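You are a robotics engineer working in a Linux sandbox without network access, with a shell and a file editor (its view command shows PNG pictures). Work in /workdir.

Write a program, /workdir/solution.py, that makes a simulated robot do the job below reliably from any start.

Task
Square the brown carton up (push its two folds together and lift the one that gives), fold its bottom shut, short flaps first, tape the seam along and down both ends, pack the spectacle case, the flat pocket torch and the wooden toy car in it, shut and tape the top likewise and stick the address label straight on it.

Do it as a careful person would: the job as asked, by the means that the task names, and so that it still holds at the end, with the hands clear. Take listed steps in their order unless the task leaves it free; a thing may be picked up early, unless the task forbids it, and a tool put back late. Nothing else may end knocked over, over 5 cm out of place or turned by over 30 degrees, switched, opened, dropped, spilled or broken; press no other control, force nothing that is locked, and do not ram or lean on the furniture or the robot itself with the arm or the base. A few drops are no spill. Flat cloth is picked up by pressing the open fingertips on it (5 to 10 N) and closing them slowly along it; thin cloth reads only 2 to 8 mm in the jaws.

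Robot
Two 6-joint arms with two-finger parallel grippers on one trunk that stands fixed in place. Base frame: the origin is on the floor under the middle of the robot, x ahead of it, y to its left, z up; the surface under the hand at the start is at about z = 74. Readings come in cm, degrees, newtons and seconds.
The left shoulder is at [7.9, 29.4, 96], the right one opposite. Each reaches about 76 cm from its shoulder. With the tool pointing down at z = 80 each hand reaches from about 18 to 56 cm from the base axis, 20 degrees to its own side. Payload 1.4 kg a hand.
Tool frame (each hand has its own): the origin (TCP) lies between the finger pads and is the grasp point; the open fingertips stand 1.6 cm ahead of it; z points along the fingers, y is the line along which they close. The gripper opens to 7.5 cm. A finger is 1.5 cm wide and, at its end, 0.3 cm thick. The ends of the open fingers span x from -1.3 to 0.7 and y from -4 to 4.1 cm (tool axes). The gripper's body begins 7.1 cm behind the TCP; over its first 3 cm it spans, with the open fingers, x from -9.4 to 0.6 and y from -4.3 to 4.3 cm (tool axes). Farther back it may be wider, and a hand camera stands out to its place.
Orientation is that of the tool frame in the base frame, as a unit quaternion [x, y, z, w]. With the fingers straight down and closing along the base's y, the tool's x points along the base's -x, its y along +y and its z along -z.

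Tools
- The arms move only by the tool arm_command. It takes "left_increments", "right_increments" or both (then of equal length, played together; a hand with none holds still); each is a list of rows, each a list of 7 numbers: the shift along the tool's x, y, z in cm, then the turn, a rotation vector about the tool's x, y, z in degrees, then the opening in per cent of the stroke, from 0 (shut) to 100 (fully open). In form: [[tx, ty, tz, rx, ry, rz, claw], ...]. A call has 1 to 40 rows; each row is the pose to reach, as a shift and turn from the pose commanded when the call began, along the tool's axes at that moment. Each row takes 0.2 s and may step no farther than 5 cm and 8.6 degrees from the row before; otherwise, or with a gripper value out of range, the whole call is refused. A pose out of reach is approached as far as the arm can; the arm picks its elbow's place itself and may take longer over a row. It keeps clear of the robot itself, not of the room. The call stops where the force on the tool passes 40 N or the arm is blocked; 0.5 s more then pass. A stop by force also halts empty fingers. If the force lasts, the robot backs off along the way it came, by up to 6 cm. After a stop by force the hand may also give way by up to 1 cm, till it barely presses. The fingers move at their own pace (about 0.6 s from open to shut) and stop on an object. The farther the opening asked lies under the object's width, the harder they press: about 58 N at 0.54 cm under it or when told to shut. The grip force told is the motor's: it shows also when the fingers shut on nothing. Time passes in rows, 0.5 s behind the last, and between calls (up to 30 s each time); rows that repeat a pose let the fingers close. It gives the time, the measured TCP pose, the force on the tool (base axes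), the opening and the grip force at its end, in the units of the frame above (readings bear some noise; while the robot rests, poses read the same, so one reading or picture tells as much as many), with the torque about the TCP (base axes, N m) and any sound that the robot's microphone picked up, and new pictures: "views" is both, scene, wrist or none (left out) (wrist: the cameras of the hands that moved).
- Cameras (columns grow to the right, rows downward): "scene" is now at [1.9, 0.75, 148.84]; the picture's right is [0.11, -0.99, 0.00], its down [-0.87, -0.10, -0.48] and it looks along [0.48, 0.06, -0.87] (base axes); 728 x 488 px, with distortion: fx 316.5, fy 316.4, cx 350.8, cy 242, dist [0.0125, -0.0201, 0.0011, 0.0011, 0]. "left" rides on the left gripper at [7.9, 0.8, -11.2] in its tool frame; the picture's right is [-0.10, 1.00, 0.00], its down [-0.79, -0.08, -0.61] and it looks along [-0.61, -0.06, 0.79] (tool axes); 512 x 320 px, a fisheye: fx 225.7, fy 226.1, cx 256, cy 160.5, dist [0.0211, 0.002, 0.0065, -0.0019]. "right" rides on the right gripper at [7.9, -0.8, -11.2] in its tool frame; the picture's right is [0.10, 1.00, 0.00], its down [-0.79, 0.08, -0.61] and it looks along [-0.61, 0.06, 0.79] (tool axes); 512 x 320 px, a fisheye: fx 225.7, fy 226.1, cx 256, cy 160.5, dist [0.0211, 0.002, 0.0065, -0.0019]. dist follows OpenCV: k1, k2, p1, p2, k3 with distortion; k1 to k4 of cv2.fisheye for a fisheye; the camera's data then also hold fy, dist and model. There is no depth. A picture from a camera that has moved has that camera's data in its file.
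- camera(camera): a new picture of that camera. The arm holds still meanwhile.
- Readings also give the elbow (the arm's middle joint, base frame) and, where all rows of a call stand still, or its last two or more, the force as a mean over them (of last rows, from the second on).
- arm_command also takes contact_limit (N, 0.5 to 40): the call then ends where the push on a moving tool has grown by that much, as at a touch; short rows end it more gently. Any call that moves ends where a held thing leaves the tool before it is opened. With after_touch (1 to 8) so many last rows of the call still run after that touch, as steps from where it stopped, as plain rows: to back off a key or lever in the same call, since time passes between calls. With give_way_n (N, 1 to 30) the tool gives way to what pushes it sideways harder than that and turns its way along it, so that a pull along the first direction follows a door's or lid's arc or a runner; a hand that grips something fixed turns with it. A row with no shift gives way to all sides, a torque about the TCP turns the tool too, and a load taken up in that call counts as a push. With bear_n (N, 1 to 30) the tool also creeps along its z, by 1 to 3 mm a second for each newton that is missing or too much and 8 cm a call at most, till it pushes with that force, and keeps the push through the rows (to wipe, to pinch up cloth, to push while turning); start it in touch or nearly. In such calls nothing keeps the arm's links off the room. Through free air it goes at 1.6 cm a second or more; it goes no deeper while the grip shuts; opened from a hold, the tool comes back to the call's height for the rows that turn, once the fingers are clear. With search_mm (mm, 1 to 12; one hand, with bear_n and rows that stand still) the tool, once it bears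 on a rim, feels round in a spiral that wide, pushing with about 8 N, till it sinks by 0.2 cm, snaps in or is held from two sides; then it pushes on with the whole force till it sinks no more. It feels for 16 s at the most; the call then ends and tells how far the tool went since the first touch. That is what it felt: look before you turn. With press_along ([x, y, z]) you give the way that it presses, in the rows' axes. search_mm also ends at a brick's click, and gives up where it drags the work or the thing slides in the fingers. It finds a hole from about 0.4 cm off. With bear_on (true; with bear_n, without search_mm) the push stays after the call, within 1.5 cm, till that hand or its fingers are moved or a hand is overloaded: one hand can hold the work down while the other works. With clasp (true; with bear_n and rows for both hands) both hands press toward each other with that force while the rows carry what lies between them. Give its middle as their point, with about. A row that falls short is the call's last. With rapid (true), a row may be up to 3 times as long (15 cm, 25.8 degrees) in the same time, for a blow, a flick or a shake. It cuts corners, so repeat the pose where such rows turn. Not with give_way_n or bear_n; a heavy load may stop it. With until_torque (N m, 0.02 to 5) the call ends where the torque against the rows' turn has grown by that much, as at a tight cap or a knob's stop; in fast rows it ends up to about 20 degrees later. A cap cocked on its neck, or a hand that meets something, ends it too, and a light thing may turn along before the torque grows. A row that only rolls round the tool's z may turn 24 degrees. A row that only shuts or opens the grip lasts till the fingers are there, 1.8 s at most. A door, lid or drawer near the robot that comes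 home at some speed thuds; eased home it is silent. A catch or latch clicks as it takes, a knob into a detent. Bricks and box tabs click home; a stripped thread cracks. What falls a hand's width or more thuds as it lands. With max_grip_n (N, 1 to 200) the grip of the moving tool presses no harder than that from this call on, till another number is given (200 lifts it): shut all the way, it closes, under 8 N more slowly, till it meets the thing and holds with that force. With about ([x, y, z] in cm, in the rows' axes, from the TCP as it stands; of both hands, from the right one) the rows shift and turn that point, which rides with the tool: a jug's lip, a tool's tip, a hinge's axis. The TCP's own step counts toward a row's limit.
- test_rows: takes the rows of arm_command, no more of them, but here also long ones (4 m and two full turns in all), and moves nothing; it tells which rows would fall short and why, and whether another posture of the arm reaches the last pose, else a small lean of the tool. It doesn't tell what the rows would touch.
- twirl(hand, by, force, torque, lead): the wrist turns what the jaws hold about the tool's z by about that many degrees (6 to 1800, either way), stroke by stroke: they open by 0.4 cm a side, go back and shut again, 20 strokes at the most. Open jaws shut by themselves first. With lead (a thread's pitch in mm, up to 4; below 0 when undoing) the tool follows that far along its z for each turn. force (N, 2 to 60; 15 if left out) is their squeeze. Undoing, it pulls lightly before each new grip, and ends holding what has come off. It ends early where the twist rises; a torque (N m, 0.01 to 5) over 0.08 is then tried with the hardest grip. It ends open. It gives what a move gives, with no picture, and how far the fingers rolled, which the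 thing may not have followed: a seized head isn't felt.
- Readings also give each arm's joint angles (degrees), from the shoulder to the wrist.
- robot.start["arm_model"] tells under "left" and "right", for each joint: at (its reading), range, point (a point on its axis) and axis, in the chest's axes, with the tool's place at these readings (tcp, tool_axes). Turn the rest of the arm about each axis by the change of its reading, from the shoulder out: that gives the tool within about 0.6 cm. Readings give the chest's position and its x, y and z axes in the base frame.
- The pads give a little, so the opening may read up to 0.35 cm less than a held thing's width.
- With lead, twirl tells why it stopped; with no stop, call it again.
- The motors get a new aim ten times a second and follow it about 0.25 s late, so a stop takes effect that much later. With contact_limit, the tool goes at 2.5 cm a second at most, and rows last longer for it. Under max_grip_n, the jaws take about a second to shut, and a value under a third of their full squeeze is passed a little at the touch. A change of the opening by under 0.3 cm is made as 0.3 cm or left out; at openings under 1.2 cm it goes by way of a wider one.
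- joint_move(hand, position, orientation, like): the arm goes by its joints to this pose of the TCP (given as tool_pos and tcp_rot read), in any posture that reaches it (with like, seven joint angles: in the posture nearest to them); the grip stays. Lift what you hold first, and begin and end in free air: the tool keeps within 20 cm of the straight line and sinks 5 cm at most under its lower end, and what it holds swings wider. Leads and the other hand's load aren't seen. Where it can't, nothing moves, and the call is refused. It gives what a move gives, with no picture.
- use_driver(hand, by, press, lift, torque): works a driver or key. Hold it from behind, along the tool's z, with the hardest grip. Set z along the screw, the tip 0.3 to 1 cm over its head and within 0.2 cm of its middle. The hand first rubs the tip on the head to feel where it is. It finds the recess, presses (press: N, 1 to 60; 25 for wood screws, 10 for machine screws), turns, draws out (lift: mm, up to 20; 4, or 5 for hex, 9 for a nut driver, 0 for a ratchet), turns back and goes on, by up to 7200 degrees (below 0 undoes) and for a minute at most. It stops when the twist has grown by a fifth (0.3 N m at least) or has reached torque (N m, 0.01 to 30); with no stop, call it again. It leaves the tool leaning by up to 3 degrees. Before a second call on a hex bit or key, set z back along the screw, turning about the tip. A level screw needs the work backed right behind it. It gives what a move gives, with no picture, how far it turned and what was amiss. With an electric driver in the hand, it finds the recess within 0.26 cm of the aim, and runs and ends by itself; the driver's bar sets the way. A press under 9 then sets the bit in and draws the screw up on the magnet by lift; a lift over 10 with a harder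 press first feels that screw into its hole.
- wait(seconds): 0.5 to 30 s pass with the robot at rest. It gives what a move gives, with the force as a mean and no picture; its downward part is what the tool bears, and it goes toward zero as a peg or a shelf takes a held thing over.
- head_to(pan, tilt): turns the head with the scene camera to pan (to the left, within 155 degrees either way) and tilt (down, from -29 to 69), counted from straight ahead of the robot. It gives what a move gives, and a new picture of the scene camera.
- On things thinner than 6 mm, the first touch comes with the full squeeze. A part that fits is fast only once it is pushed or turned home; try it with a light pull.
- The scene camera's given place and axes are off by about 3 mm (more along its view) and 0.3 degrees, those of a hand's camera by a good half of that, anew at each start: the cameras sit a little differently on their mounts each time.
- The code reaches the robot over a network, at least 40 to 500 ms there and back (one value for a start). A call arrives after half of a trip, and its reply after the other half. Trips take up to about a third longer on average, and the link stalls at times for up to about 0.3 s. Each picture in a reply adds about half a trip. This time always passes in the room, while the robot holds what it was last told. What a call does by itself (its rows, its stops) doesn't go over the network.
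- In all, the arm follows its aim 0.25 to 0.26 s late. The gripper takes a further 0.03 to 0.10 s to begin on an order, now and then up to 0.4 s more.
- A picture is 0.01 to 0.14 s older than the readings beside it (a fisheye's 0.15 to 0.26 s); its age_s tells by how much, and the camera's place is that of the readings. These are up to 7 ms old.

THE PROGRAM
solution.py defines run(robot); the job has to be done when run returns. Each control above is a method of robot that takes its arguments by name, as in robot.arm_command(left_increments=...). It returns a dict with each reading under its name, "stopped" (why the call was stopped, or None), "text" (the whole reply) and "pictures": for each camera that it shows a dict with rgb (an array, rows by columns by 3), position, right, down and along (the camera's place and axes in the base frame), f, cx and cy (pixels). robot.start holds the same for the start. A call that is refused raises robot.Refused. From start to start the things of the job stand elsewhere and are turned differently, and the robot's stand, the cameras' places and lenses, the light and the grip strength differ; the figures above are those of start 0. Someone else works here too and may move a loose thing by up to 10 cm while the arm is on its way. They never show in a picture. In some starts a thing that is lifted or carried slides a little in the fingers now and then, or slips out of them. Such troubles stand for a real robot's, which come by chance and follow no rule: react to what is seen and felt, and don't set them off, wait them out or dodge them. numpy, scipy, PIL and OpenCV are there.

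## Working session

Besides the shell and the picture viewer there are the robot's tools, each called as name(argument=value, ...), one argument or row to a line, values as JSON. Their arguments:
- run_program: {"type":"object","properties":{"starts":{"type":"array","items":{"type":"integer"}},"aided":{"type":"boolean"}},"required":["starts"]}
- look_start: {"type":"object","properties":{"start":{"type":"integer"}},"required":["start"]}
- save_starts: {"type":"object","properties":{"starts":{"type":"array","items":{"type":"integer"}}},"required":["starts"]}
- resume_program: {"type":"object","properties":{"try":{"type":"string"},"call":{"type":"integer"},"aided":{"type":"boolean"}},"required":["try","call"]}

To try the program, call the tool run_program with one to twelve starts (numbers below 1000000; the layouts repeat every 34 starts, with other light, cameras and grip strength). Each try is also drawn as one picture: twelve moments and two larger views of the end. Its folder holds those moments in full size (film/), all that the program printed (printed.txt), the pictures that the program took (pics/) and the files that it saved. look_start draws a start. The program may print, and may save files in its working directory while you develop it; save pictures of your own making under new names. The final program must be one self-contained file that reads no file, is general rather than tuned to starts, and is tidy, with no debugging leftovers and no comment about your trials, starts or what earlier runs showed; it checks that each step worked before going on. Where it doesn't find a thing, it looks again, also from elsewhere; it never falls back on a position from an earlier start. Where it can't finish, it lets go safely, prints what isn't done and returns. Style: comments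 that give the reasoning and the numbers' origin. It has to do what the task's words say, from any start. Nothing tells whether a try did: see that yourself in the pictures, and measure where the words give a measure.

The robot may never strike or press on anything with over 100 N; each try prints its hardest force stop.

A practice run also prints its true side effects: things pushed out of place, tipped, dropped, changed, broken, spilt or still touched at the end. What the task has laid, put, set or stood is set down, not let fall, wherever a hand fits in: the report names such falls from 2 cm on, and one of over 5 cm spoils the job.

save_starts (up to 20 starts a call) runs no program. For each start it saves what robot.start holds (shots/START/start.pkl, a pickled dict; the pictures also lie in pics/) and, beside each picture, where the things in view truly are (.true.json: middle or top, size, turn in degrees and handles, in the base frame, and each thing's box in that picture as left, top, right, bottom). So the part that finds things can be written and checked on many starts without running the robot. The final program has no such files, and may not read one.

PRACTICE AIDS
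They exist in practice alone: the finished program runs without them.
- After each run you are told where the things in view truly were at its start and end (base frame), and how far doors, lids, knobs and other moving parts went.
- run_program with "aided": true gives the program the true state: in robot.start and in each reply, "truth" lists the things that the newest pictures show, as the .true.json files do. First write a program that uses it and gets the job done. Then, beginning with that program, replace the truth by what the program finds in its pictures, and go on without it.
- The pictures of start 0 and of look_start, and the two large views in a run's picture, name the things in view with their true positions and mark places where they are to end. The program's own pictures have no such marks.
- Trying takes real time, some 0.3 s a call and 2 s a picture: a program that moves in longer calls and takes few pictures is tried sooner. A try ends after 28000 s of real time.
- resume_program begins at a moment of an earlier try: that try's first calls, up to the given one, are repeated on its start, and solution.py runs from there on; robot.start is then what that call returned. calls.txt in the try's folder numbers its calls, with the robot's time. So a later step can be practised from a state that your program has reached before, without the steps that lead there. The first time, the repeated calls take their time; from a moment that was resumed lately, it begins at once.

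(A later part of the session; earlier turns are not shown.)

```bash
cd /workdir && cat src/arms.py src/dbg.py
```

```text
# ---------------------------------------------------------------- moving
class Failed(Exception):
    """A step did not work and the job cannot go on."""


class Stopped(Failed):
    """A move ended early: the hand met something, or lost what it held."""


class Missed(Failed):
    """A thing was not where the hand went for it."""


def differ(A, B, shift, turn):
    """Whether two poses are more than so many centimetres or degrees apart."""
    return max(np.divide(gap(A, B), (shift, turn))) > 1


def other(hand):
    return HANDS[hand == "left"]


def tip_at(p, R):
    """The tool pose that has the finger ends at p."""
    return pose(p - R @ TIP, R)


def pointing(p, pitch, azimuth, roll=0):
    """Finger ends at p, pointing down by pitch. With no roll the jaws are level and the camera is below."""
    z = heading(azimuth) * cos(pitch) - Z * sin(pitch)
    return tip_at(p, frame(z, y=heading(azimuth + 90)) @ rot(Z, roll))


def drawn_back(T, by):
    return T @ pose([0, 0, -by])


def steps(A, B, step, turn):
    d, a = gap(A, B)
    return max(1, int(np.ceil(max(d / step, a / turn) - 1e-6)))


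Plan = namedtuple("Plan", "score choice way")


def strictly(free):
    """A lack of room counts fourfold where the robot itself would stop short."""
    return min(free, 4 * free)


def feasible(plan, what, least=-1.0):
    """The balls round the hand are generous, so a plan may cut into them a little."""
    if plan.score < least:
        raise Failed("found no way to " + what)
    return plan


class Arms:
    """Turns poses in the base frame into rows, and keeps track of what was commanded."""

    def __init__(self, robot):
        self.robot, self.heard = robot, []
        self.note(robot.start)
        self.aim = {h: self.at(h) for h in HANDS}
        self.opening = {h: self.width(h) for h in HANDS}
        self.load = {h: np.zeros((0, 4)) for h in HANDS}  # balls round a held thing, in the tool frame
        self.blocks, self.walls = {}, []  # what stands in the room, by name, and the carton's own walls and flaps
        self.missed = []  # poses in which the jaws have just failed to get hold
        self.random = np.random.default_rng(0)

    def note(self, reply):
        if "left_tool_pos" in reply:
            self.now = reply
        self.heard += reply.get("text", "").partition("heard:")[2].split("\n")[0].replace(",", " ").split()
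        return reply

    def call(self, name, **args):
        return self.note(getattr(self.robot, name)(**args))

    def at(self, hand):
        return pose(self.now[hand + "_tool_pos"], Rot.from_quat(self.now[hand + "_tcp_rot"]).as_matrix())

    def tip(self, hand):
        return apply(self.at(hand), TIP)

    def width(self, hand):
        return self.now[hand + "_grip_width"]

    def force(self, hand):
        return vec(*self.now[hand + "_ft_force"])

    def play(self, paths, **options):
        """One row for each pose."""
        count = max(map(len, paths.values()))
        paths = {h: p + p[-1:] * (count - len(p)) for h, p in paths.items()}
        for i in range(0, count, 40):
            for h, path in paths.items():
                moves = [inv(self.aim[h]) @ T for T in path[i:i + 40]]
                claw = float(np.clip(self.opening[h] / 0.075, 0, 100))
                options[h + "_increments"] = [[*M[:3, 3].tolist(), *rotvec(M[:3, :3]).tolist(), claw] for M in moves]
            reply = self.call("arm_command", **options)
            for h, path in paths.items():
                short = reply["stopped"] or h + " hand out of reach" in reply["text"]
                self.aim[h] = self.at(h) if short else path[i:i + 40][-1]
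            if "left the tool" in str(reply["stopped"]) and all(self.opening[h] > 2 for h in paths):
                # Jaws that are not shut have only brushed something.
                row = i + int(re.search(r"row (\d+)", reply["stopped"])[1]) - 1
                return self.glide(**{h: path[row:] for h, path in paths.items()})
            if reply["stopped"]:
                raise Stopped("a move was stopped: %s" % reply["stopped"])

    def glide(self, left=(), right=(), step=2.5, turn=7, hold=0, **options):
        """Straight moves through the given poses, both hands in step."""
        ways = {h: list(w) for h, w in zip(HANDS, (left, right)) if len(w)}
        paths, last = {h: [] for h in ways}, dict(self.aim)
        for i in range(max(map(len, ways.values()))):
            goals = {h: w[min(i, len(w) - 1)] for h, w in ways.items()}
            n = max(steps(last[h], T, step, turn) for h, T in goals.items())
            for h, T in goals.items():
                paths[h] += [blend(last[h], T, (k + 1) / n) for k in range(n)]
            last = goals
        self.play({h: p + p[-1:] * hold for h, p in paths.items()}, **options)

    def move(self, hand, *way, **options):
        self.glide(**{hand: way}, **options)

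    def jaws(self, hand, opening, **options):
        self.opening[hand] = opening
        self.play({hand: [self.aim[hand]] * 3}, **options)

    def ahead(self, hand, T):
        """The command that brings the hand to T if it lags as it does now."""
        return T @ inv(self.at(hand)) @ self.aim[hand]

    def settle(self, goals, within=0.25, axes=(1, 1, 1), turn=False):
        """Makes up for the soft joints' lag till the readings are at the goals. Gives the lag by hand."""
        if turn:
            self.glide(**{h: [self.ahead(h, T)] for h, T in goals.items()})
        for _ in range(2):
            errors = {h: (T[:3, 3] - self.at(h)[:3, 3]) * axes for h, T in goals.items()}
            if max(np.linalg.norm(e) for e in errors.values()) < within:
                break
            self.glide(**{h: [shifted(self.aim[h], np.clip(e, -1.5, 1.5))] for h, e in errors.items()})
        return {h: self.aim[h][:3, 3] - T[:3, 3] for h, T in goals.items()}

    def feel(self, hands, way, force=5.0, step=0.3, farthest=3.0):
        """Edges the hands on till each meets something. Gives where their finger ends then read.

        The hands must have come that way already, so that the joints' friction is in the first reading. Steps are
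        short since an upright hand is as stiff as 30 N a centimetre.
        """
        before = {h: self.force(h) @ way for h in hands}
        going = list(hands)
        for _ in range(int(farthest / step)):
            self.glide(**{h: [shifted(self.aim[h], step * way)] for h in going})
            going = [h for h in going if before[h] - self.force(h) @ way < force]
            if not going:
                break
        return {h: self.tip(h) for h in hands}

    def body(self, hand):
        """Balls round an arm where it is now."""
        return self.shape(hand, solve(hand, self.at(hand))[0])

    def shape(self, hand, q, opening=None):
        """Balls round an arm and what it holds."""
        b = balls(hand, q, self.opening[hand] if opening is None else opening)
        load = self.load[hand]
        if len(load):
            b = np.vstack([np.column_stack([apply(chain(hand, q)[0], load[:, :3]), load[:, 3]]), b])
        return b

    def shapes(self, hand, way, opening=None):
        return [self.shape(hand, solve(hand, T)[0], w) for T, w in zip(way, np.broadcast_to(opening, len(way)))]

    def clearances(self, hand, q, mate):
        """The room between an arm and each thing that it could run into."""
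        b = self.shape(hand, q)
        return vec(*[room(b, blocks) for blocks in (*self.blocks.values(), self.walls)],
                   (b[:, 2] - b[:, 3]).min() - TABLE, own_room(hand, b), between(b, mate))

    def route(self, hand, goal, keep=3.0):
        """Joint angles along a free way to a pose: straight if possible, else by two random trees."""
        mate = self.body(other(hand))
        ends = [np.clip(solve(hand, T)[0], Q_LO + 0.5, Q_HI - 0.5) for T in (self.aim[hand], goal)]
        tight = [self.clearances(hand, q, mate) for q in ends]
        places = [chain(hand, q)[0][:3, 3] for q in ends]

        def free(q):
            # Less room has to do close to an end that has less itself.
            p = chain(hand, q)[0][:3, 3]
            need = np.minimum(*[c - 0.9 / keep + 0.15 * np.linalg.norm(p - e) for c, e in zip(tight, places)])
            return all(self.clearances(hand, q, mate) > np.minimum(keep, need))

        def joined(a, b):
            n = int(np.abs((b - a) * vec(1, 1, 0.8, 0.5, 0.5, 0.4)).max() / 2) + 1
            return all(free(a + (b - a) * k / n) for k in sorted(range(1, n + 1), key=lambda k: -(k & -k)))

        if joined(*ends):
            return ends
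        trees = [[(q, None)] for q in ends]
        for tree, T in zip(trees, (self.aim[hand], goal)):
            # From a tight spot, the way out is mostly upward or backward.
            for q, margin in (solve(hand, shifted(drawn_back(T, back), up * Z)) for back in (0, 6) for up in (5, 14)):
                if margin > 0 and joined(tree[0][0], q):
                    tree.append((q, tree[0]))
        lo = np.maximum(np.minimum(*ends) - 50, vec(-100, -60, -70, -80, -75, -112))
        hi = np.minimum(np.maximum(*ends) + 50, vec(100, 80, 80, 84, 75, 112))
        for k in range(1200):
            mine, theirs = trees[k % 2], trees[1 - k % 2]
            target = theirs[k // 2][0] if k < 2 * len(theirs) and k < 10 else self.random.uniform(lo, hi)
            near = min(mine, key=lambda node: np.linalg.norm(node[0] - target))
            q = near[0] + (target - near[0]) * min(1, 35 / np.linalg.norm(target - near[0]))
            if not joined(near[0], q):
                continue
            mine.append((q, near))
            meet = min(theirs, key=lambda node: np.linalg.norm(node[0] - q))
            if joined(q, meet[0]):
                halves = [[], []]
                for half, node in zip(halves, (mine[-1], meet) if k % 2 == 0 else (meet, mine[-1])):
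                    while node:
                        half.append(node[0])
                        node = node[1]
                way = halves[0][::-1] + halves[1]
                for _ in range(40):
                    i, j = sorted(self.random.choice(len(way) - 1, 2))
                    a, b = (way[n] + (way[n + 1] - way[n]) * self.random.uniform() for n in (i, j))
                    if i < j and joined(a, b):
                        way[i + 1:j + 1] = [a, b]
                return way
        if keep > 1:
            return self.route(hand, goal, keep / 2)
        raise Failed("found no free way for the %s arm" % hand)

    def travel(self, hand, goal, step=4.0, turn=8.0):
        """A move through free air, round whatever is known to stand there."""
        for _ in range(3):
            self.play({hand: self.rows_to(hand, goal, step, turn)})
            # No friction or load drags a hand this far: the robot has cut a move short, and its aim is not the one noted here.
            if not differ(self.at(hand), goal, *((4.5, 13) if len(self.load[hand]) else (1.1, 5))):
                return
            self.aim[hand] = self.at(hand)
        raise Failed("the %s arm does not get through" % hand)

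    def rows_to(self, hand, goal, step, turn):
        way = self.route(hand, goal)
        fine = [chain(hand, a + (b - a) * t)[0] for a, b in zip(way, way[1:])
                for t in np.linspace(0, 1, int(np.abs(b - a).max() * 1.5) + 2)[1:]][:-1] + [goal]
        path, last = [], self.aim[hand]
        for T, after in zip(fine, fine[1:] + [None]):
            if after is None or steps(last, after, step, turn) > 1:
                n = steps(last, T, step, turn)
                path += [blend(last, T, (k + 1) / n) for k in range(n)]
                last = T
        return path

    def rate(self, hand, way, opening=None, skip=(), work=None, mates=None, floor=-99.0):
        """The least room along a way, in cm; 5 degrees to a joint's limit count as 1 cm.

        For each pose, opening may give the jaws' width, work the blocks that the finger ends work on,
        and mates the other arm's balls.
        """
        blocks = [k for name, ks in self.blocks.items() if name not in skip for k in ks]
        solved, held = [], len(self.load[hand])
        worst = 99.0 if all(differ(T, bad, 1.5, 10) for T in way for bad in self.missed) else -0.5
        for T in way:
            q, margin = solve(hand, T)
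            worst = min(worst, strictly(margin / 5))
            if worst <= floor:
                return worst
            solved.append(q)
        for i, (q, width) in enumerate(zip(solved, np.broadcast_to(opening, len(way)))):
            b = self.shape(hand, q, width)
            # The finger ends are meant to touch; what lies behind them may come close, if it must.
            rest = np.delete(b[held:], FINGER_ENDS, 0)
            near = min(room(rest, work[i] if work else ()), (rest[:, 2] - rest[:, 3]).min() - TABLE)
            worst = min(worst, room(b, blocks), strictly(own_room(hand, b)), 2.5 * near)
            if mates:
                worst = min(worst, strictly(between(b, mates[i])))
            if worst <= floor:
                break
        return worst

    def choose(self, hand, make, choices, cost=None, enough=3.0, **rating):
        """Of the ways that make() gives for the choices (if any), the one with the most room, less its cost."""
        best = Plan(-99.0, None, None)
        priced = [(cost(*choice) if cost else 0, choice) for choice in itertools.product(*choices)]
        for price, choice in sorted(priced, key=lambda entry: entry[0]):
            way = make(*choice) if enough - price > best.score else None
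            if way:
                score = min(enough, self.rate(hand, way, floor=best.score + price, **rating)) - price
                if score > best.score:
                    best = Plan(score, choice, way)
        return best

    def choose_both(self, make, choices, **options):
        """Ways that the two hands can go at the same time; choices and ways are given by hand."""
        alone = {h: self.choose(h, partial(make, h), choices, **options) for h in HANDS}
        best = Plan(-99.0, None, None)
        if min(plan.score for plan in alone.values()) <= best.score:
            return best
        for first in HANDS:
            score, choice, way = alone[first]
            second = other(first)
            mates = self.shapes(first, way, options.get("opening"))
            mate = self.choose(second, partial(make, second), choices, mates=mates, **options)
            if min(score, mate.score) > best.score:
                best = Plan(min(score, mate.score), {first: choice, second: mate.choice}, {first: way, second: mate.way})
            if best.score >= min(plan.score for plan in alone.values()):
                break
        return best

import pickle, json, time, os, sys, itertools, traceback
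np.set_printoptions(precision=1, suppress=True, linewidth=170)
VERBOSE=False; DRY=False; TRUTH={}; LOG=[]; KEEP={}; RESUME=None; JOB=[]
def snapshot(s): return pickle.dumps(({k:v for k,v in vars(s).items() if k not in('robot','now')},KEEP)) if False else pickle.dumps((plain({k:v for k,v in vars(s).items() if k not in('robot','now','random')}),plain(KEEP)))
def plain(v):
    if isinstance(v,Block): return ('#B',v.T,v.half*2)
    if isinstance(v,Carton): return ('#C',v.T,v.shear,v.upper,v.lower)
    if isinstance(v,dict): return {k:plain(x) for k,x in v.items()}
    if isinstance(v,list): return [plain(x) for x in v]
    return v
def unplain(v):
    if isinstance(v,tuple) and v and isinstance(v[0],str) and v[0] in('#B','#C'): return (Block if v[0]=='#B' else Carton)(*v[1:])
    if isinstance(v,dict): return {k:unplain(x) for k,x in v.items()}
    if isinstance(v,list): return [unplain(x) for x in v]
    return v
_note=Arms.note
def note(s,r):
    if r.get('truth') and (r.get('pictures') or {}).get('scene') is not None:
        for k in [k for k,v in TRUTH.items() if 'now' in v]: del TRUTH[k]
    for t in r.get('truth') or []: TRUTH[t['name'].replace('brown carton ','')]=t
    LOG.append({k:v for k,v in r.items() if k!='pictures'})
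    if 'heard:' in r.get('text',''):
        heard=r['text'].split('heard:')[1].split('\n')[0].strip()
        if heard.replace('rip','').strip(', ') not in('','nothing'): print('   heard',len(LOG)-1,heard[:60])
    return _note(s,r)
Arms.note=note
def mark(tag):
    s=JOB[0]; LOG[-1]['job']=snapshot(s); LOG[-1]['known']=dict(TRUTH); LOG[-1]['tag']=tag
    print(f"== {tag} #{len(LOG)-1} t{s.now['t']:.0f} cpu{time.process_time():.0f}")
_play=Arms.play
def play(s,paths,**k):
    for h,p in paths.items():
        m=min(solve(h,T)[1] for T in p)
        if m<-1: print('  !! margin',len(LOG),h,round(m,1),solve(h,min(p,key=lambda T:solve(h,T)[1]))[0].round(),[f.name for f in traceback.extract_stack() if f.name not in('play','glide','move','jaws','follow','travel','settle')][-1])
    try: _play(s,paths,**k)
    finally:
        r=s.now; LOG[-1]['job']=snapshot(s)
        notes=[l for l in r['text'].split('\n') if l and not any(l.startswith(w) for w in('t:','left_','right_','chest','head pan','left joints allow','right joints allow','stops so far','heard'))]
        for h,p in paths.items():
            M=s.at(h); LOG[-1][h+'_cmd']=p[-1]
            if VERBOSE or r['stopped'] or notes: print(f"#{len(LOG)-1} t{r['t']:.0f} {h[0]}",M[:3,3].round(1),'e',(M[:3,3]-p[-1][:3,3]).round(1),round(gap(M,p[-1])[1]),'F',s.force(h).round(),'w',s.width(h),(r['stopped'] or '')[:90],' | '.join(notes)[:140])
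Arms.play=play
_init=Job.__init__
def init(s,robot):
    _init(s,robot); JOB[:]=[s]
    if RESUME:
        import base64,zlib
        R=pickle.loads(zlib.decompress(base64.b64decode(RESUME))); TRUTH.update(R['truth'])
        j,k=pickle.loads(R['job']); vars(s).update(unplain(j)); KEEP.update(unplain(k))
    LOG[-1].update(job=snapshot(s),known=dict(TRUTH))
Job.__init__=init
WHY={}
def why(s,hand,way,opening=None,skip=(),work=None,mates=None,**k):
    out=[]; held=len(s.load[hand])
    for i,(T,w) in enumerate(zip(way,np.broadcast_to(opening,len(way)))):
        q,m=solve(hand,T); j=np.minimum(q-Q_LO,Q_HI-q); out.append((m/5,i,'q%d=%d'%(j.argmin(),q[j.argmin()]) if j.min()<=m+1e-6 else 'reach'))
        b=s.shape(hand,q,w); rest=np.delete(b[held:],FINGER_ENDS,0); ids=np.delete(np.arange(len(b)-held),FINGER_ENDS)
        for n,ks in s.blocks.items():
            if n not in skip: out.append((room(b,ks),i,n))
        out.append((own_room(hand,b),i,'own')); out.append((2.5*((rest[:,2]-rest[:,3]).min()-TABLE),i,'table'))
        for n,blk in enumerate(work[i] if work else()):
            d=blk.distance(rest[:,:3])-rest[:,3]; out.append((2.5*d.min(),i,'work%d/ball%d'%(n,ids[d.argmin()])))
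        if mates: out.append((between(b,mates[i]),i,'mate'))
    return '%s %s@%d=%.1f'%(hand[0],*min(out)[:0:-1],min(out)[0])
_choose=Arms.choose
def choose(s,hand,make,choices,cost=None,enough=3.0,**k):
    p=_choose(s,hand,make,choices,cost,enough,**k)
    if p.way: WHY[id(p.way)]=(p.way,why(s,hand,p.way,**k))
    return p
Arms.choose=choose
_feasible=feasible
def feasible(plan,what,least=-1.0):
    ways=plan.way.values() if isinstance(plan.way,dict) else [plan.way]
    if isinstance(plan.way,np.ndarray): return (print('  plan',round(float(plan.score),1),what,'()',plan.choice[0],plan.way[:2,3]) if VERBOSE or DRY or plan.score<0 or KEEP.get('plans') else 0) or _feasible(plan,what,least)
    if VERBOSE or DRY or plan.score<0 or KEEP.get('plans'): print('  plan',round(float(plan.score),1),what,tuple(plan.choice.values()) if isinstance(plan.choice,dict) else plan.choice,*[WHY.get(id(w),'--')[1] for w in ways])
    return _feasible(plan,what,least)
def state(tag=''):
    t=TRUTH; c=t.get('brown carton',{})
    g=lambda k:round(t[k]['now']) if k in t else '-'
    if c: print('   TRUTH',tag,c.get('centre'),c.get('yaw'),c.get('tilt'),'walls',*[g(k+' wall') for k in('left','back','right')],'bot',*[g(k+' bottom flap') for k in('left','right','front','back')],'top',*[g(k+' top flap') for k in('left','right','front','back')])
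def see(job,tag=''):
    if not DRY: job.look(); state(tag)
_see=Job.see_carton
def see_carton(s,guess,*a,**k):
    K=_see(s,guess,*a,**k); c=TRUTH.get('brown carton')
    if K is None: print('   carton not seen')
    elif c:
        e=min([K.side(i)[0]+.17*K.side(i)[2]-c['centre'] for i in(1,3)],key=np.linalg.norm); w=[TRUTH[n]['now'] for n in('left wall','right wall') if n in TRUTH]
        print('   seen',K.middle,round(bearing(K.seam)),round(K.shear),'moved',(K.middle-guess.middle)[:2],'err',e,round(wrap(bearing(K.seam)-c['yaw'],180)),'true shear',w[:1],'tilt',c['tilt'])
    return K
Job.see_carton=see_carton
def traced(f,n):
    def g(job,*a,**k):
        r=f(job,*a,**k)
        if KEEP.get('plans'): see(job)
        mark('moved '+a[0] if n.startswith('move_') else n+' '+a[0] if n=='pack_good' else n); return r
    return g
for _n in 'slide_to bend_short_flap iron_short_flap spread_near_flap hold_short_flaps finish_long_flap draw_tape move_good move_gun slide_carton square_up stand_up set_square shut_end tape_seam lay_over turn_over pack_good lay_label stick_label press_long_flaps'.split():
    if _n in globals(): globals()[_n]=traced(globals()[_n],_n)
TRACE=False
def true_roller(job,seam):
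    if DRY or TRACE<2: return ''
    job.look(); g=TRUTH.get('blue tape gun'); G=job.at('right')@inv(TAPING_GRIP); d=vec(*g['centre'])-apply(G,[-14.15,5,0]); return vec(d@seam.way,d@cross(seam.way,Z),d[2])
def true_label(job):
    l,c=TRUTH.get('address label'),TRUTH.get('brown carton')
    return l and c and 'true yaw %.0f'%wrap(l['yaw']-c['yaw'],90)+' tilt %d z'%l['tilt']+str(l.get('foot_top_z'))
def dry_patch():
    def roller(s,job):
        p=(job.aim['right']@inv(TAPING_GRIP))[:3,3]-s.top; a,z=p@s.way,p[2]
        n=sys._getframe(2).f_lineno; f=sys._getframe(1).f_locals['stages'][-1]; a,z=f[0],f[1]
        return (END,-1) if a>END-.5 and z>0 else (a+2*(a<-10),1.2) if z>1.1 else (END*np.sign(a),z)
    Seam.centre=lambda *a:0; Squeeze.slack=lambda s:-1.2; Seam.roller=roller; _d=draw_tape; Sight0=type('S',(),dict(mask=lambda s,*a:np.zeros((2,2),bool),draw=lambda s,*a:np.ones((2,2)))); _l=Job.look; Job.look=lambda s,*a,**k:(_l(s,*a,**k),Sight0())[1]
    Job.review=lambda s,sight:True; globals().update(flap_left_up=lambda job:0,see_label=lambda job,place:place); globals().update(shows_inside=lambda job,name:True,tape_shows=lambda job:True,draw_tape=lambda job:_d(job) or True)
def finish():
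    pickle.dump(LOG,open('log.pkl','wb')); print(' '*2600)
def run(robot):
    job=Job(robot)
    try: main(job)
    except Exception as e:
        print('FAILED',repr(e),[f'{f.name}:{f.lineno}' for f in traceback.extract_tb(e.__traceback__)[2:] if f.name not in('g','repeated','feasible','play','glide','move')]); KEEP['failed']=repr(e)
    if not DRY: job.call('head_to',pan=150,tilt=-20); finish()
def probe(job,tag=''):
    see(job,tag)
    for h in HANDS: print('      ',h[0],'tip',job.tip(h),'lag',job.tip(h)-apply(job.aim[h],TIP),'F',job.force(h).round())

_follow=Squeeze.follow
def follow(s,stages,**k):
    if not KEEP.get('probe') or DRY or len(stages)<3 or stages[0][0]>stages[-1][0]: return _follow(s,stages,**k)
    for st in stages:
        _follow(s,[st],**k); j=s.job; j.look(); c=TRUTH['brown carton']; w=[TRUTH[n]['now'] for n in('left wall','right wall') if n in TRUTH]
        print('     cmd',st[0],round(st[1]),'true',w[:1],'tilt',c['tilt'],'z',c['centre'][2],'slack %.1f'%s.slack(),*[(j.tip(h)[2]-s.unloaded(h)[2]).round(1) for h in HANDS],*[j.force(h)[1:].round() for h in HANDS])
Squeeze.follow=follow
```

```bash
cd /workdir && cat src/steps1.py src/steps2.py
```

```text
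# ---------------------------------------------------------------- keeping track
# Both arms turned out to the sides, and head poses (pan, tilt). From the first, the whole table shows.
PARKED = {hand: chain(hand, vec(yaw, -5, 5, 80, 0, 0))[0] for hand, yaw in zip(HANDS, (82, -82))}
HEAD_POSES = [(-12, 58), (20, 55), (-40, 55), (-12, 40)]
OPEN = 7.5
LOOSE = [*GOODS, "tape gun"]


class Job(Arms):
    """The arms, and what is known about the things on the table."""

    def __init__(self, robot):
        super().__init__(robot)
        self.places, self.colours, self.head = {}, {}, None
        self.outline = self.carton = self.bench = self.gun_home = self.gun_spot = None
        self.reserved = np.zeros((0, 4))  # balls round what the coming moves will sweep over

    def put(self, name, T):
        self.places[name], self.blocks[name] = T, KINDS[name].blocks(T)
        if name == "carton":
            self.walls = []

    def remove(self, name):
        self.places.pop(name, None)
        self.blocks.pop(name, None)

    def put_carton(self, carton):
        self.remove("carton")
        self.carton, self.blocks["carton"], self.walls = carton, carton.hull(), carton.blocks()

    def reserve(self, spheres=np.zeros((0, 4))):
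        self.reserved = spheres[spheres[:, 2] - spheres[:, 3] < TABLE + 8]

    def others(self, *names):
        return [block for name, blocks in self.blocks.items() if name not in names for block in blocks]

    def inside_edge(self, points):
        """How far the points all are within the table's edge."""
        return min(cv2.pointPolygonTest(self.outline, (float(p[0]), float(p[1])), True) for p in points)

    def park(self, *hands):
        for hand in hands:
            if gap(self.aim[hand], PARKED[hand])[0] > 1:
                self.travel(hand, PARKED[hand])

    def look(self, camera="scene", head=HEAD_POSES[0]):
        if camera == "scene" and head != self.head:
            reply, self.head = self.call("head_to", pan=head[0], tilt=head[1]), head
        else:
            reply = self.call("camera", camera=camera)
        pic = reply["pictures"][camera]
        colour = table_colour(pic["rgb"])
        if colour is not None:
            self.colours[camera] = colour
        if not self.colours:
            raise Failed("cannot see the table")
        colour = self.colours.get(camera, next(iter(self.colours.values())))
        return Sight(pic, colour, self.at(camera)[:3, 3] if camera in HANDS else None)

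    def find(self, name, sight):
        """Looks for a thing where no other one is known to be. Tells whether it showed."""
        known = self.places.get(name)
        if sight.fisheye:
            allowed = sight.draw([prism(known, circle(0, 0, 32), 0, 0)]) > 0
        else:
            allowed = grown(sight.draw([prism(pose(TABLE * Z), self.outline[:, 0], 0, 0)]), 3)
        solids = [solid for n, T in self.places.items() if n != name for solid in KINDS[n].solids(T)]
        if solids:
            allowed &= ~grown(sight.draw(solids), 3)
        T = KINDS[name].find(sight, allowed)
        if T is not None:
            # The goods are the same from either end: keep the end that was meant.
            turn = 180 if name in GOODS and known is not None and T[:3, 0] @ known[:3, 0] < 0 else 0
            self.put(name, T @ pose(0 * Z, rot(Z, turn)))
        return T is not None

    def review(self, sight):
        """Finds again the things that have been moved, so that the table shows where they lay. True if none has."""
        outlines = {name: sight.draw(KINDS[name].solids(T)) > 0 for name, T in self.places.items() if name in LOOSE}
        moved = [name for name, outline in outlines.items() if (outline & sight.mask("table")).sum() > 0.4 * outline.sum()]
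        for name in moved:
            self.find(name, sight)
        return not moved

    def search(self, *names):
        """Looks for things with the head, from pose to pose and with the free arms out of the way."""
        self.park(*[hand for hand in HANDS if not len(self.load[hand])])
        for head in HEAD_POSES:
            sight = self.look(head=head)
            if self.outline is None:
                self.outline = sight.table()
            names = [name for name in names if not self.find(name, sight)]
            if not names:
                return
        raise Failed("cannot find the " + ", ".join(names))

    def see_carton(self, guess, shear=0, around=1.5):
        """Fits the carton's place on the table, and its shear within so many degrees. None if it doesn't fit."""
        def model(x, y, yaw, more=0):
            return guess.but(shear=guess.shear + more).moved(vec(x, y, 0), yaw).resting()

        for head in HEAD_POSES[:3]:
            sight = self.look(head=head)
            self.review(sight)
            hidden = sight.behind(np.vstack([self.body(hand) for hand in HANDS]), 0.7) & ~sight.mask("table")
            score = np.where(sight.mask("card", "tape"), 1.0, np.where(hidden | sight.mask("red", "blue", "lime"), 0.0, -1.0))
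            shifts = np.linspace(-around, around, 2 * int(around / 2.5) + 1)
            shears = [(more,) for more in np.linspace(-shear, shear, 5)] if shear else [()]
            starts = [(x, y, 0, *more) for x in shifts for y in shifts for more in shears]
            found, share, against = sight.fit(score, lambda *p: model(*p).panels(), starts, (2, 2, 8, 10)[:len(starts[0])])
            drawn = sight.draw(model(*found).panels())
            known = [solid for name, T in self.places.items() for solid in KINDS[name].solids(T)]
            beside = sight.mask("card") & grown(drawn, 20) & ~grown(drawn | sight.draw(known), 2)
            if TRACE > 1: print("      fit %.2f %.2f %.3f" % (share, against, beside.sum() / drawn.sum()))
            if share > 0.4 and against < 0.08 and beside.sum() < 0.06 * drawn.sum():
                self.put_carton(model(*found))
                return self.carton
        return self.see_carton(guess, shear, 10) if around < 10 else None


def footing(job, place, overhang):
    """How well the carton stands there: away from the feeder and the leaflet, and not farther over the table's edge."""
    body = Block(place @ pose(10 * Z), (LENGTH + 0.7, WIDTH + 0.7, 20))
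    free = room(body.balls(), job.blocks["label"] + job.blocks["leaflet"])
    return min(free, 6) + 2 * min(job.inside_edge(corners(body)) + overhang, 0)


def choose_bench(job):
    """Where the carton is to stand for folding and packing.

    By the joints' ranges, both hands can pinch its flaps if its seam heads -57 degrees through (46, -23). Nearer to the
    robot, the seam has to be farther right and more across, or the left hand would meet the robot's stand.
    """
    def place(nearer, aside, turn):
        return lying(46 - nearer, -23 - 0.4 * nearer + aside, -57 - 0.7 * nearer + turn)

    def worth(nearer, aside, turn):
        return footing(job, place(nearer, aside, turn), -1) - 0.25 * abs(nearer) - 0.3 * abs(aside) - 0.2 * abs(turn)

    return place(*max(itertools.product(range(-3, 9), (-4, -2, 0, 2, 4), (-5, 0, 5)), key=lambda choice: worth(*choice)))


def taping_place(job):
    """Around (42.5, -19.5) and with a heading of -50 degrees, the gun reaches both ends and the arms pass each other."""
    return max((lying(42.5 + x, -19.5 + y, -50) for x in (-2, 0, 1.5, 3) for y in (-3, 0, 2)),
               key=lambda T: footing(job, T, 2) - 0.5 * math.dist(T[:2, 3], (42.5, -19.5)))


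def bench_room(job):
    """The part of the table that the carton takes up at the bench, with room for shearing it and for the tape gun."""
    return Block(job.bench @ pose(-1.5 * X), (41, 23, 40))


# ---------------------------------------------------------------- loose things
HOVER = 4.5  # the finger ends then pass 2 cm over the tallest of the goods


def good_grip(end, lean, along=0.0, side=0.0):
    """The hand across a thing's width, leaning toward one end, with the finger ends 1.1 cm over the table."""
    R = rot(X, side) @ frame(vec(end * sin(lean), 0, -cos(lean)), x=-end * X)
    return pose([-end * along, 0, 1.1 + 1.6 * cos(lean) + 0.6 * sin(abs(lean)) + 2 * sin(abs(side))], R)


def gun_grip(lean, along, flip, side=0.0):
    """The hand on the gun's handle, leaning toward the roller. With flip -1 the camera is on the roller's side."""
    return pose([along, HANDLE_Y, -0.3 + sin(abs(side))], rot(X, side) @ frame(vec(sin(lean), 0, -cos(lean)), y=flip * Y))


# Only with this grip, near the roll and with the camera forward, does the wrist reach all along the seam.
TAPING_GRIP = gun_grip(20, -19.5, -1)


def come_down(T):
    return [shifted(T, HOVER * Z), T]


def take(job, name, plan, widths, force):
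    """Picks a thing up and gives the hand and its grip, which plan(place) chooses.

    The hand's own camera has the last word, as the thing may have been moved and the hand is not quite where it reads.
    """
    fresh = False
    for _ in range(6):
        place = job.places[name]
        hand, grip = plan(place)
        job.opening[hand] = OPEN
        job.travel(hand, come_down(place @ grip)[0])
        if not job.find(name, job.look(hand)) and not fresh:
            job.search(name)
            fresh = True
            continue
        fresh = False
        if differ(job.places[name] @ grip, place @ grip, 2.5, 15):
            continue
        over, goal = come_down(job.places[name] @ grip)
        job.settle({hand: over}, turn=True)
        job.move(hand, job.ahead(hand, goal), step=1.2)
        job.settle({hand: goal}, 0.4)
        job.jaws(hand, 0, max_grip_n=force)
        if widths[0] < job.width(hand) < widths[1]:
            job.remove(name)
            job.load[hand] = filled(KINDS[name].blocks(inv(grip) @ pose(0 * Z)))
            return hand, grip
        let_go(job, hand)
    raise Failed("cannot get hold of the " + name)


def let_go(job, hand, opening=OPEN, rise=HOVER + 1):
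    job.jaws(hand, opening, max_grip_n=200)
    job.load[hand] = job.load[hand][:0]
    job.move(hand, shifted(job.aim[hand], rise * Z))


def set_down(job, name, hand, grip, place):
    over, goal = come_down(place @ grip)
    job.travel(hand, over, step=3, turn=6)
    job.move(hand, shifted(goal, 1.2 * Z), step=1.5)
    job.move(hand, shifted(job.ahead(hand, goal), -0.1 * Z), step=0.6, hold=1)
    let_go(job, hand)
    job.put(name, place)
    job.park(hand)


def again_if_lost(step):
    """Repeats a step with a loose thing if that slipped out of the fingers, once it is found again."""
    def repeated(job, name, *args):
        for left in range(3, -1, -1):
            try:
                return step(job, name, *args)
            except Stopped as stop:
                holding = [hand for hand in HANDS if len(job.load[hand])]
                if not left or holding and "left the tool" not in str(stop):
                    raise
                for hand in holding:
                    let_go(job, hand, rise=2)
                job.search(name)
    return repeated


def good_grips(job, name, place, hand, upright=False):
    """The grips with which a hand can take a good there, the best first, each with its score."""
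    found = []
    choices = [(0, 6), [0], [0]] if upright else [(0, 15, 30, 42, 50), np.linspace(0, GOODS[name][1][0] / 2 - 2, 3), (0, -12, 12)]
    for end, lean, along, side in itertools.product((1, -1), *choices):
        grip, cost = good_grip(end, lean, along, side), 0.015 * lean + 0.3 * along + 0.08 * abs(side)
        score = min(2.0, job.rate(hand, come_down(place @ grip), OPEN, [name], floor=-3)) - cost
        if score > -4:
            found.append(Plan(score, hand, grip))
    return sorted(found, key=lambda plan: -plan.score)


def take_good(job, name, plan):
    width = GOODS[name][1][1]
    # The car's body is 1.7 cm narrower than its wheels.
    hand, grip = take(job, name, plan, (width - 2.3, width + 0.7), 35)
    job.move(hand, shifted(job.aim[hand], HOVER * Z), step=1.5)
    return hand, grip


def out_of_the_way(job, name, place):
    """How far a thing at this place is from the room that the work needs."""
    spheres = filled(KINDS[name].blocks(place))
    free = room(spheres, [bench_room(job)])
    return min(free, apart(spheres, job.reserved) - 1) if len(job.reserved) and free > -9 else free


def lies_clear(job, name, place):
    """The gun's handle may jut out over the table's edge, for the gun rests on its roll."""
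    blocks = KINDS[name].blocks(place)
    return job.inside_edge(corners(blocks[0])) > 1.5 and room(filled(blocks), job.others(name)) > 2


def moving_plan(job, name, wanted):
    """The hand, the grip and the nearest free spot that is wanted(place) for one of the goods."""
    start, best = job.places[name], Plan(-99.0, None, None)
    spots = [lying(*spot) for spot in itertools.product(range(22, 62, 3), range(-9, 52, 3), range(0, 360, 30))]
    suits = lru_cache(None)(lambda i: lies_clear(job, name, spots[i]) and wanted(spots[i]))
    for score, hand, grip in sorted((plan for hand in HANDS for plan in good_grips(job, name, start, hand)[:6]),
                                    key=lambda plan: -plan.score):
        if score > best.score + 0.5:
            plan = job.choose(hand, lambda i: solve(hand, spots[i] @ grip)[1] > 3 and suits(i) and come_down(spots[i] @ grip),
                              [range(len(spots))], cost=lambda i: 0.015 * math.dist(spots[i][:2, 3], start[:2, 3]),
                              enough=2.0, opening=OPEN, skip=[name], mates=job.shapes(other(hand), [PARKED[other(hand)]] * 2))
            if min(score, plan.score) > best.score:
                best = Plan(min(score, plan.score), (hand, grip), spots[plan.choice[0]])
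    return best


@again_if_lost
def move_good(job, name, wanted):
    """If something is moved meanwhile, the chosen spot may be taken, and the good goes back where it was."""
    spots = {}

    def plan(place):
        found = feasible(moving_plan(job, name, wanted), "move the " + name, -4)
        spots.update(old=place, new=found.way)
        job.park(other(found.choice[0]))
        return found.choice

    hand, grip = take_good(job, name, plan)
    job.travel(hand, come_down(spots["new"] @ grip)[0], step=3, turn=6)
    quiet = job.review(job.look())
    set_down(job, name, hand, grip, spots["new" if quiet else "old"])
    job.search(*[name] if quiet else [good for good in GOODS if good in job.places])


def gun_at(x, y, yaw):
    """The lying gun whose handle is gripped at (x, y)."""
    return lying(x, y, yaw) @ pose([19.5, -HANDLE_Y, GUN_HALF])


def take_gun(job, plan):
    def noted(place):
        job.gun_spot = place
        return "right", plan(place)

    grip = take(job, "tape gun", noted, (1.6, 3.0), 200)[1]
    if job.gun_home is None:
        job.gun_home = job.gun_spot
    job.move("right", shifted(job.aim["right"], (HOVER + 1) * Z), step=1.5)
    return grip


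@again_if_lost
def move_gun(job, name, goals):
    """Lays the gun at the first of the goals that the hand reaches well, with a grip that suits both places.

    Where the handle lies across the arm's reach, the hand has to lean sideways; the jaws then turn the gun with them.
    """
    plans = []

    def plan(place):
        def way(i, lean, along, flip, first, last):
            return come_down(place @ gun_grip(lean, along, flip, first)) + come_down(goals[i] @ gun_grip(lean, along, flip, last))

        def cost(i, lean, along, flip, first, last):
            return 0.1 * i + 0.01 * abs(lean - 20) - 0.15 * (along + 21) + 0.06 * (abs(first) + abs(last))

        choices = [range(len(goals)), range(-10, 51, 10), (-21, -24, -26), (1, -1), (0, -9, 9, -18, 18, -28), (0, -8, 8)]
        plans.append(feasible(job.choose("right", way, choices, cost, enough=1.5, opening=OPEN, skip=[name]), "move the tape gun", -2.5))
        return gun_grip(*plans[-1].choice[1:5])

    take_gun(job, plan)
    i, lean, along, flip, _, last = plans[-1].choice
    set_down(job, name, "right", gun_grip(lean, along, flip, last), goals[i])


def gun_ready(job):
    """The spot nearest to the gun, out of the way, where it can be taken with the taping grip."""
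    start = (job.places["tape gun"] @ TAPING_GRIP)[:2, 3]

    def way(*place):
        gun = gun_at(*place)
        good = solve("right", gun @ TAPING_GRIP)[1] > 4 and lies_clear(job, "tape gun", gun)
        good = good and out_of_the_way(job, "tape gun", gun) > 1.5
        return good and come_down(gun @ TAPING_GRIP) + come_down(gun @ gun_grip(30, -21, 1))

    return job.choose("right", way, [range(20, 50, 2), range(-78, -44, 2), range(-20, 91, 10)], enough=2.0, opening=OPEN,
                      cost=lambda x, y, yaw: 0.02 * math.dist((x, y), start) + 0.005 * abs(yaw), skip=["tape gun"])


def ready_gun(job):
    """Moves the gun out of the way and within reach of the taping grip, unless it lies so."""
    gun = job.places["tape gun"]
    if out_of_the_way(job, "tape gun", gun) < 0 or job.rate("right", come_down(gun @ TAPING_GRIP), OPEN, ["tape gun"]) < 0.6:
        spot = gun_at(*feasible(gun_ready(job), "lay the tape gun ready").choice)
        move_gun(job, "tape gun", [spot])


def make_room(job):
    """Moves aside the loose things that are in the way. Tells whether there were any."""
    names = [name for name in LOOSE if name in job.places and out_of_the_way(job, name, job.places[name]) < 0]
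    for name in sorted(names, key=lambda n: -job.places[n][1, 3]):
        if name in GOODS:
            move_good(job, name, lambda place: out_of_the_way(job, name, place) > 2.5)
        else:
            ready_gun(job)
    return bool(names)


def return_gun(job):
    """Lays the gun back where it was, or as near to that as the hand reaches."""
    home, middle = job.gun_home, apply(job.gun_home, GUN_MIDDLE)
    nearer = unit((BASE["right"] - middle) * vec(1, 1, 0))
    for tries, leeway in enumerate((2, 3.2, 3.6, 4.2)):
        job.search("tape gun")
        if not differ(job.places["tape gun"] @ pose(GUN_MIDDLE), home @ pose(GUN_MIDDLE), leeway, 5.5 * leeway):
            return
        if tries < 3:
            move_gun(job, "tape gun", [shifted(turned(home, Z, turn, middle), by * nearer)
                                       for by in (0, 1.2, 2.4) for turn in (0, -8, -16)])
    raise Failed("the tape gun is not back in its place")
```

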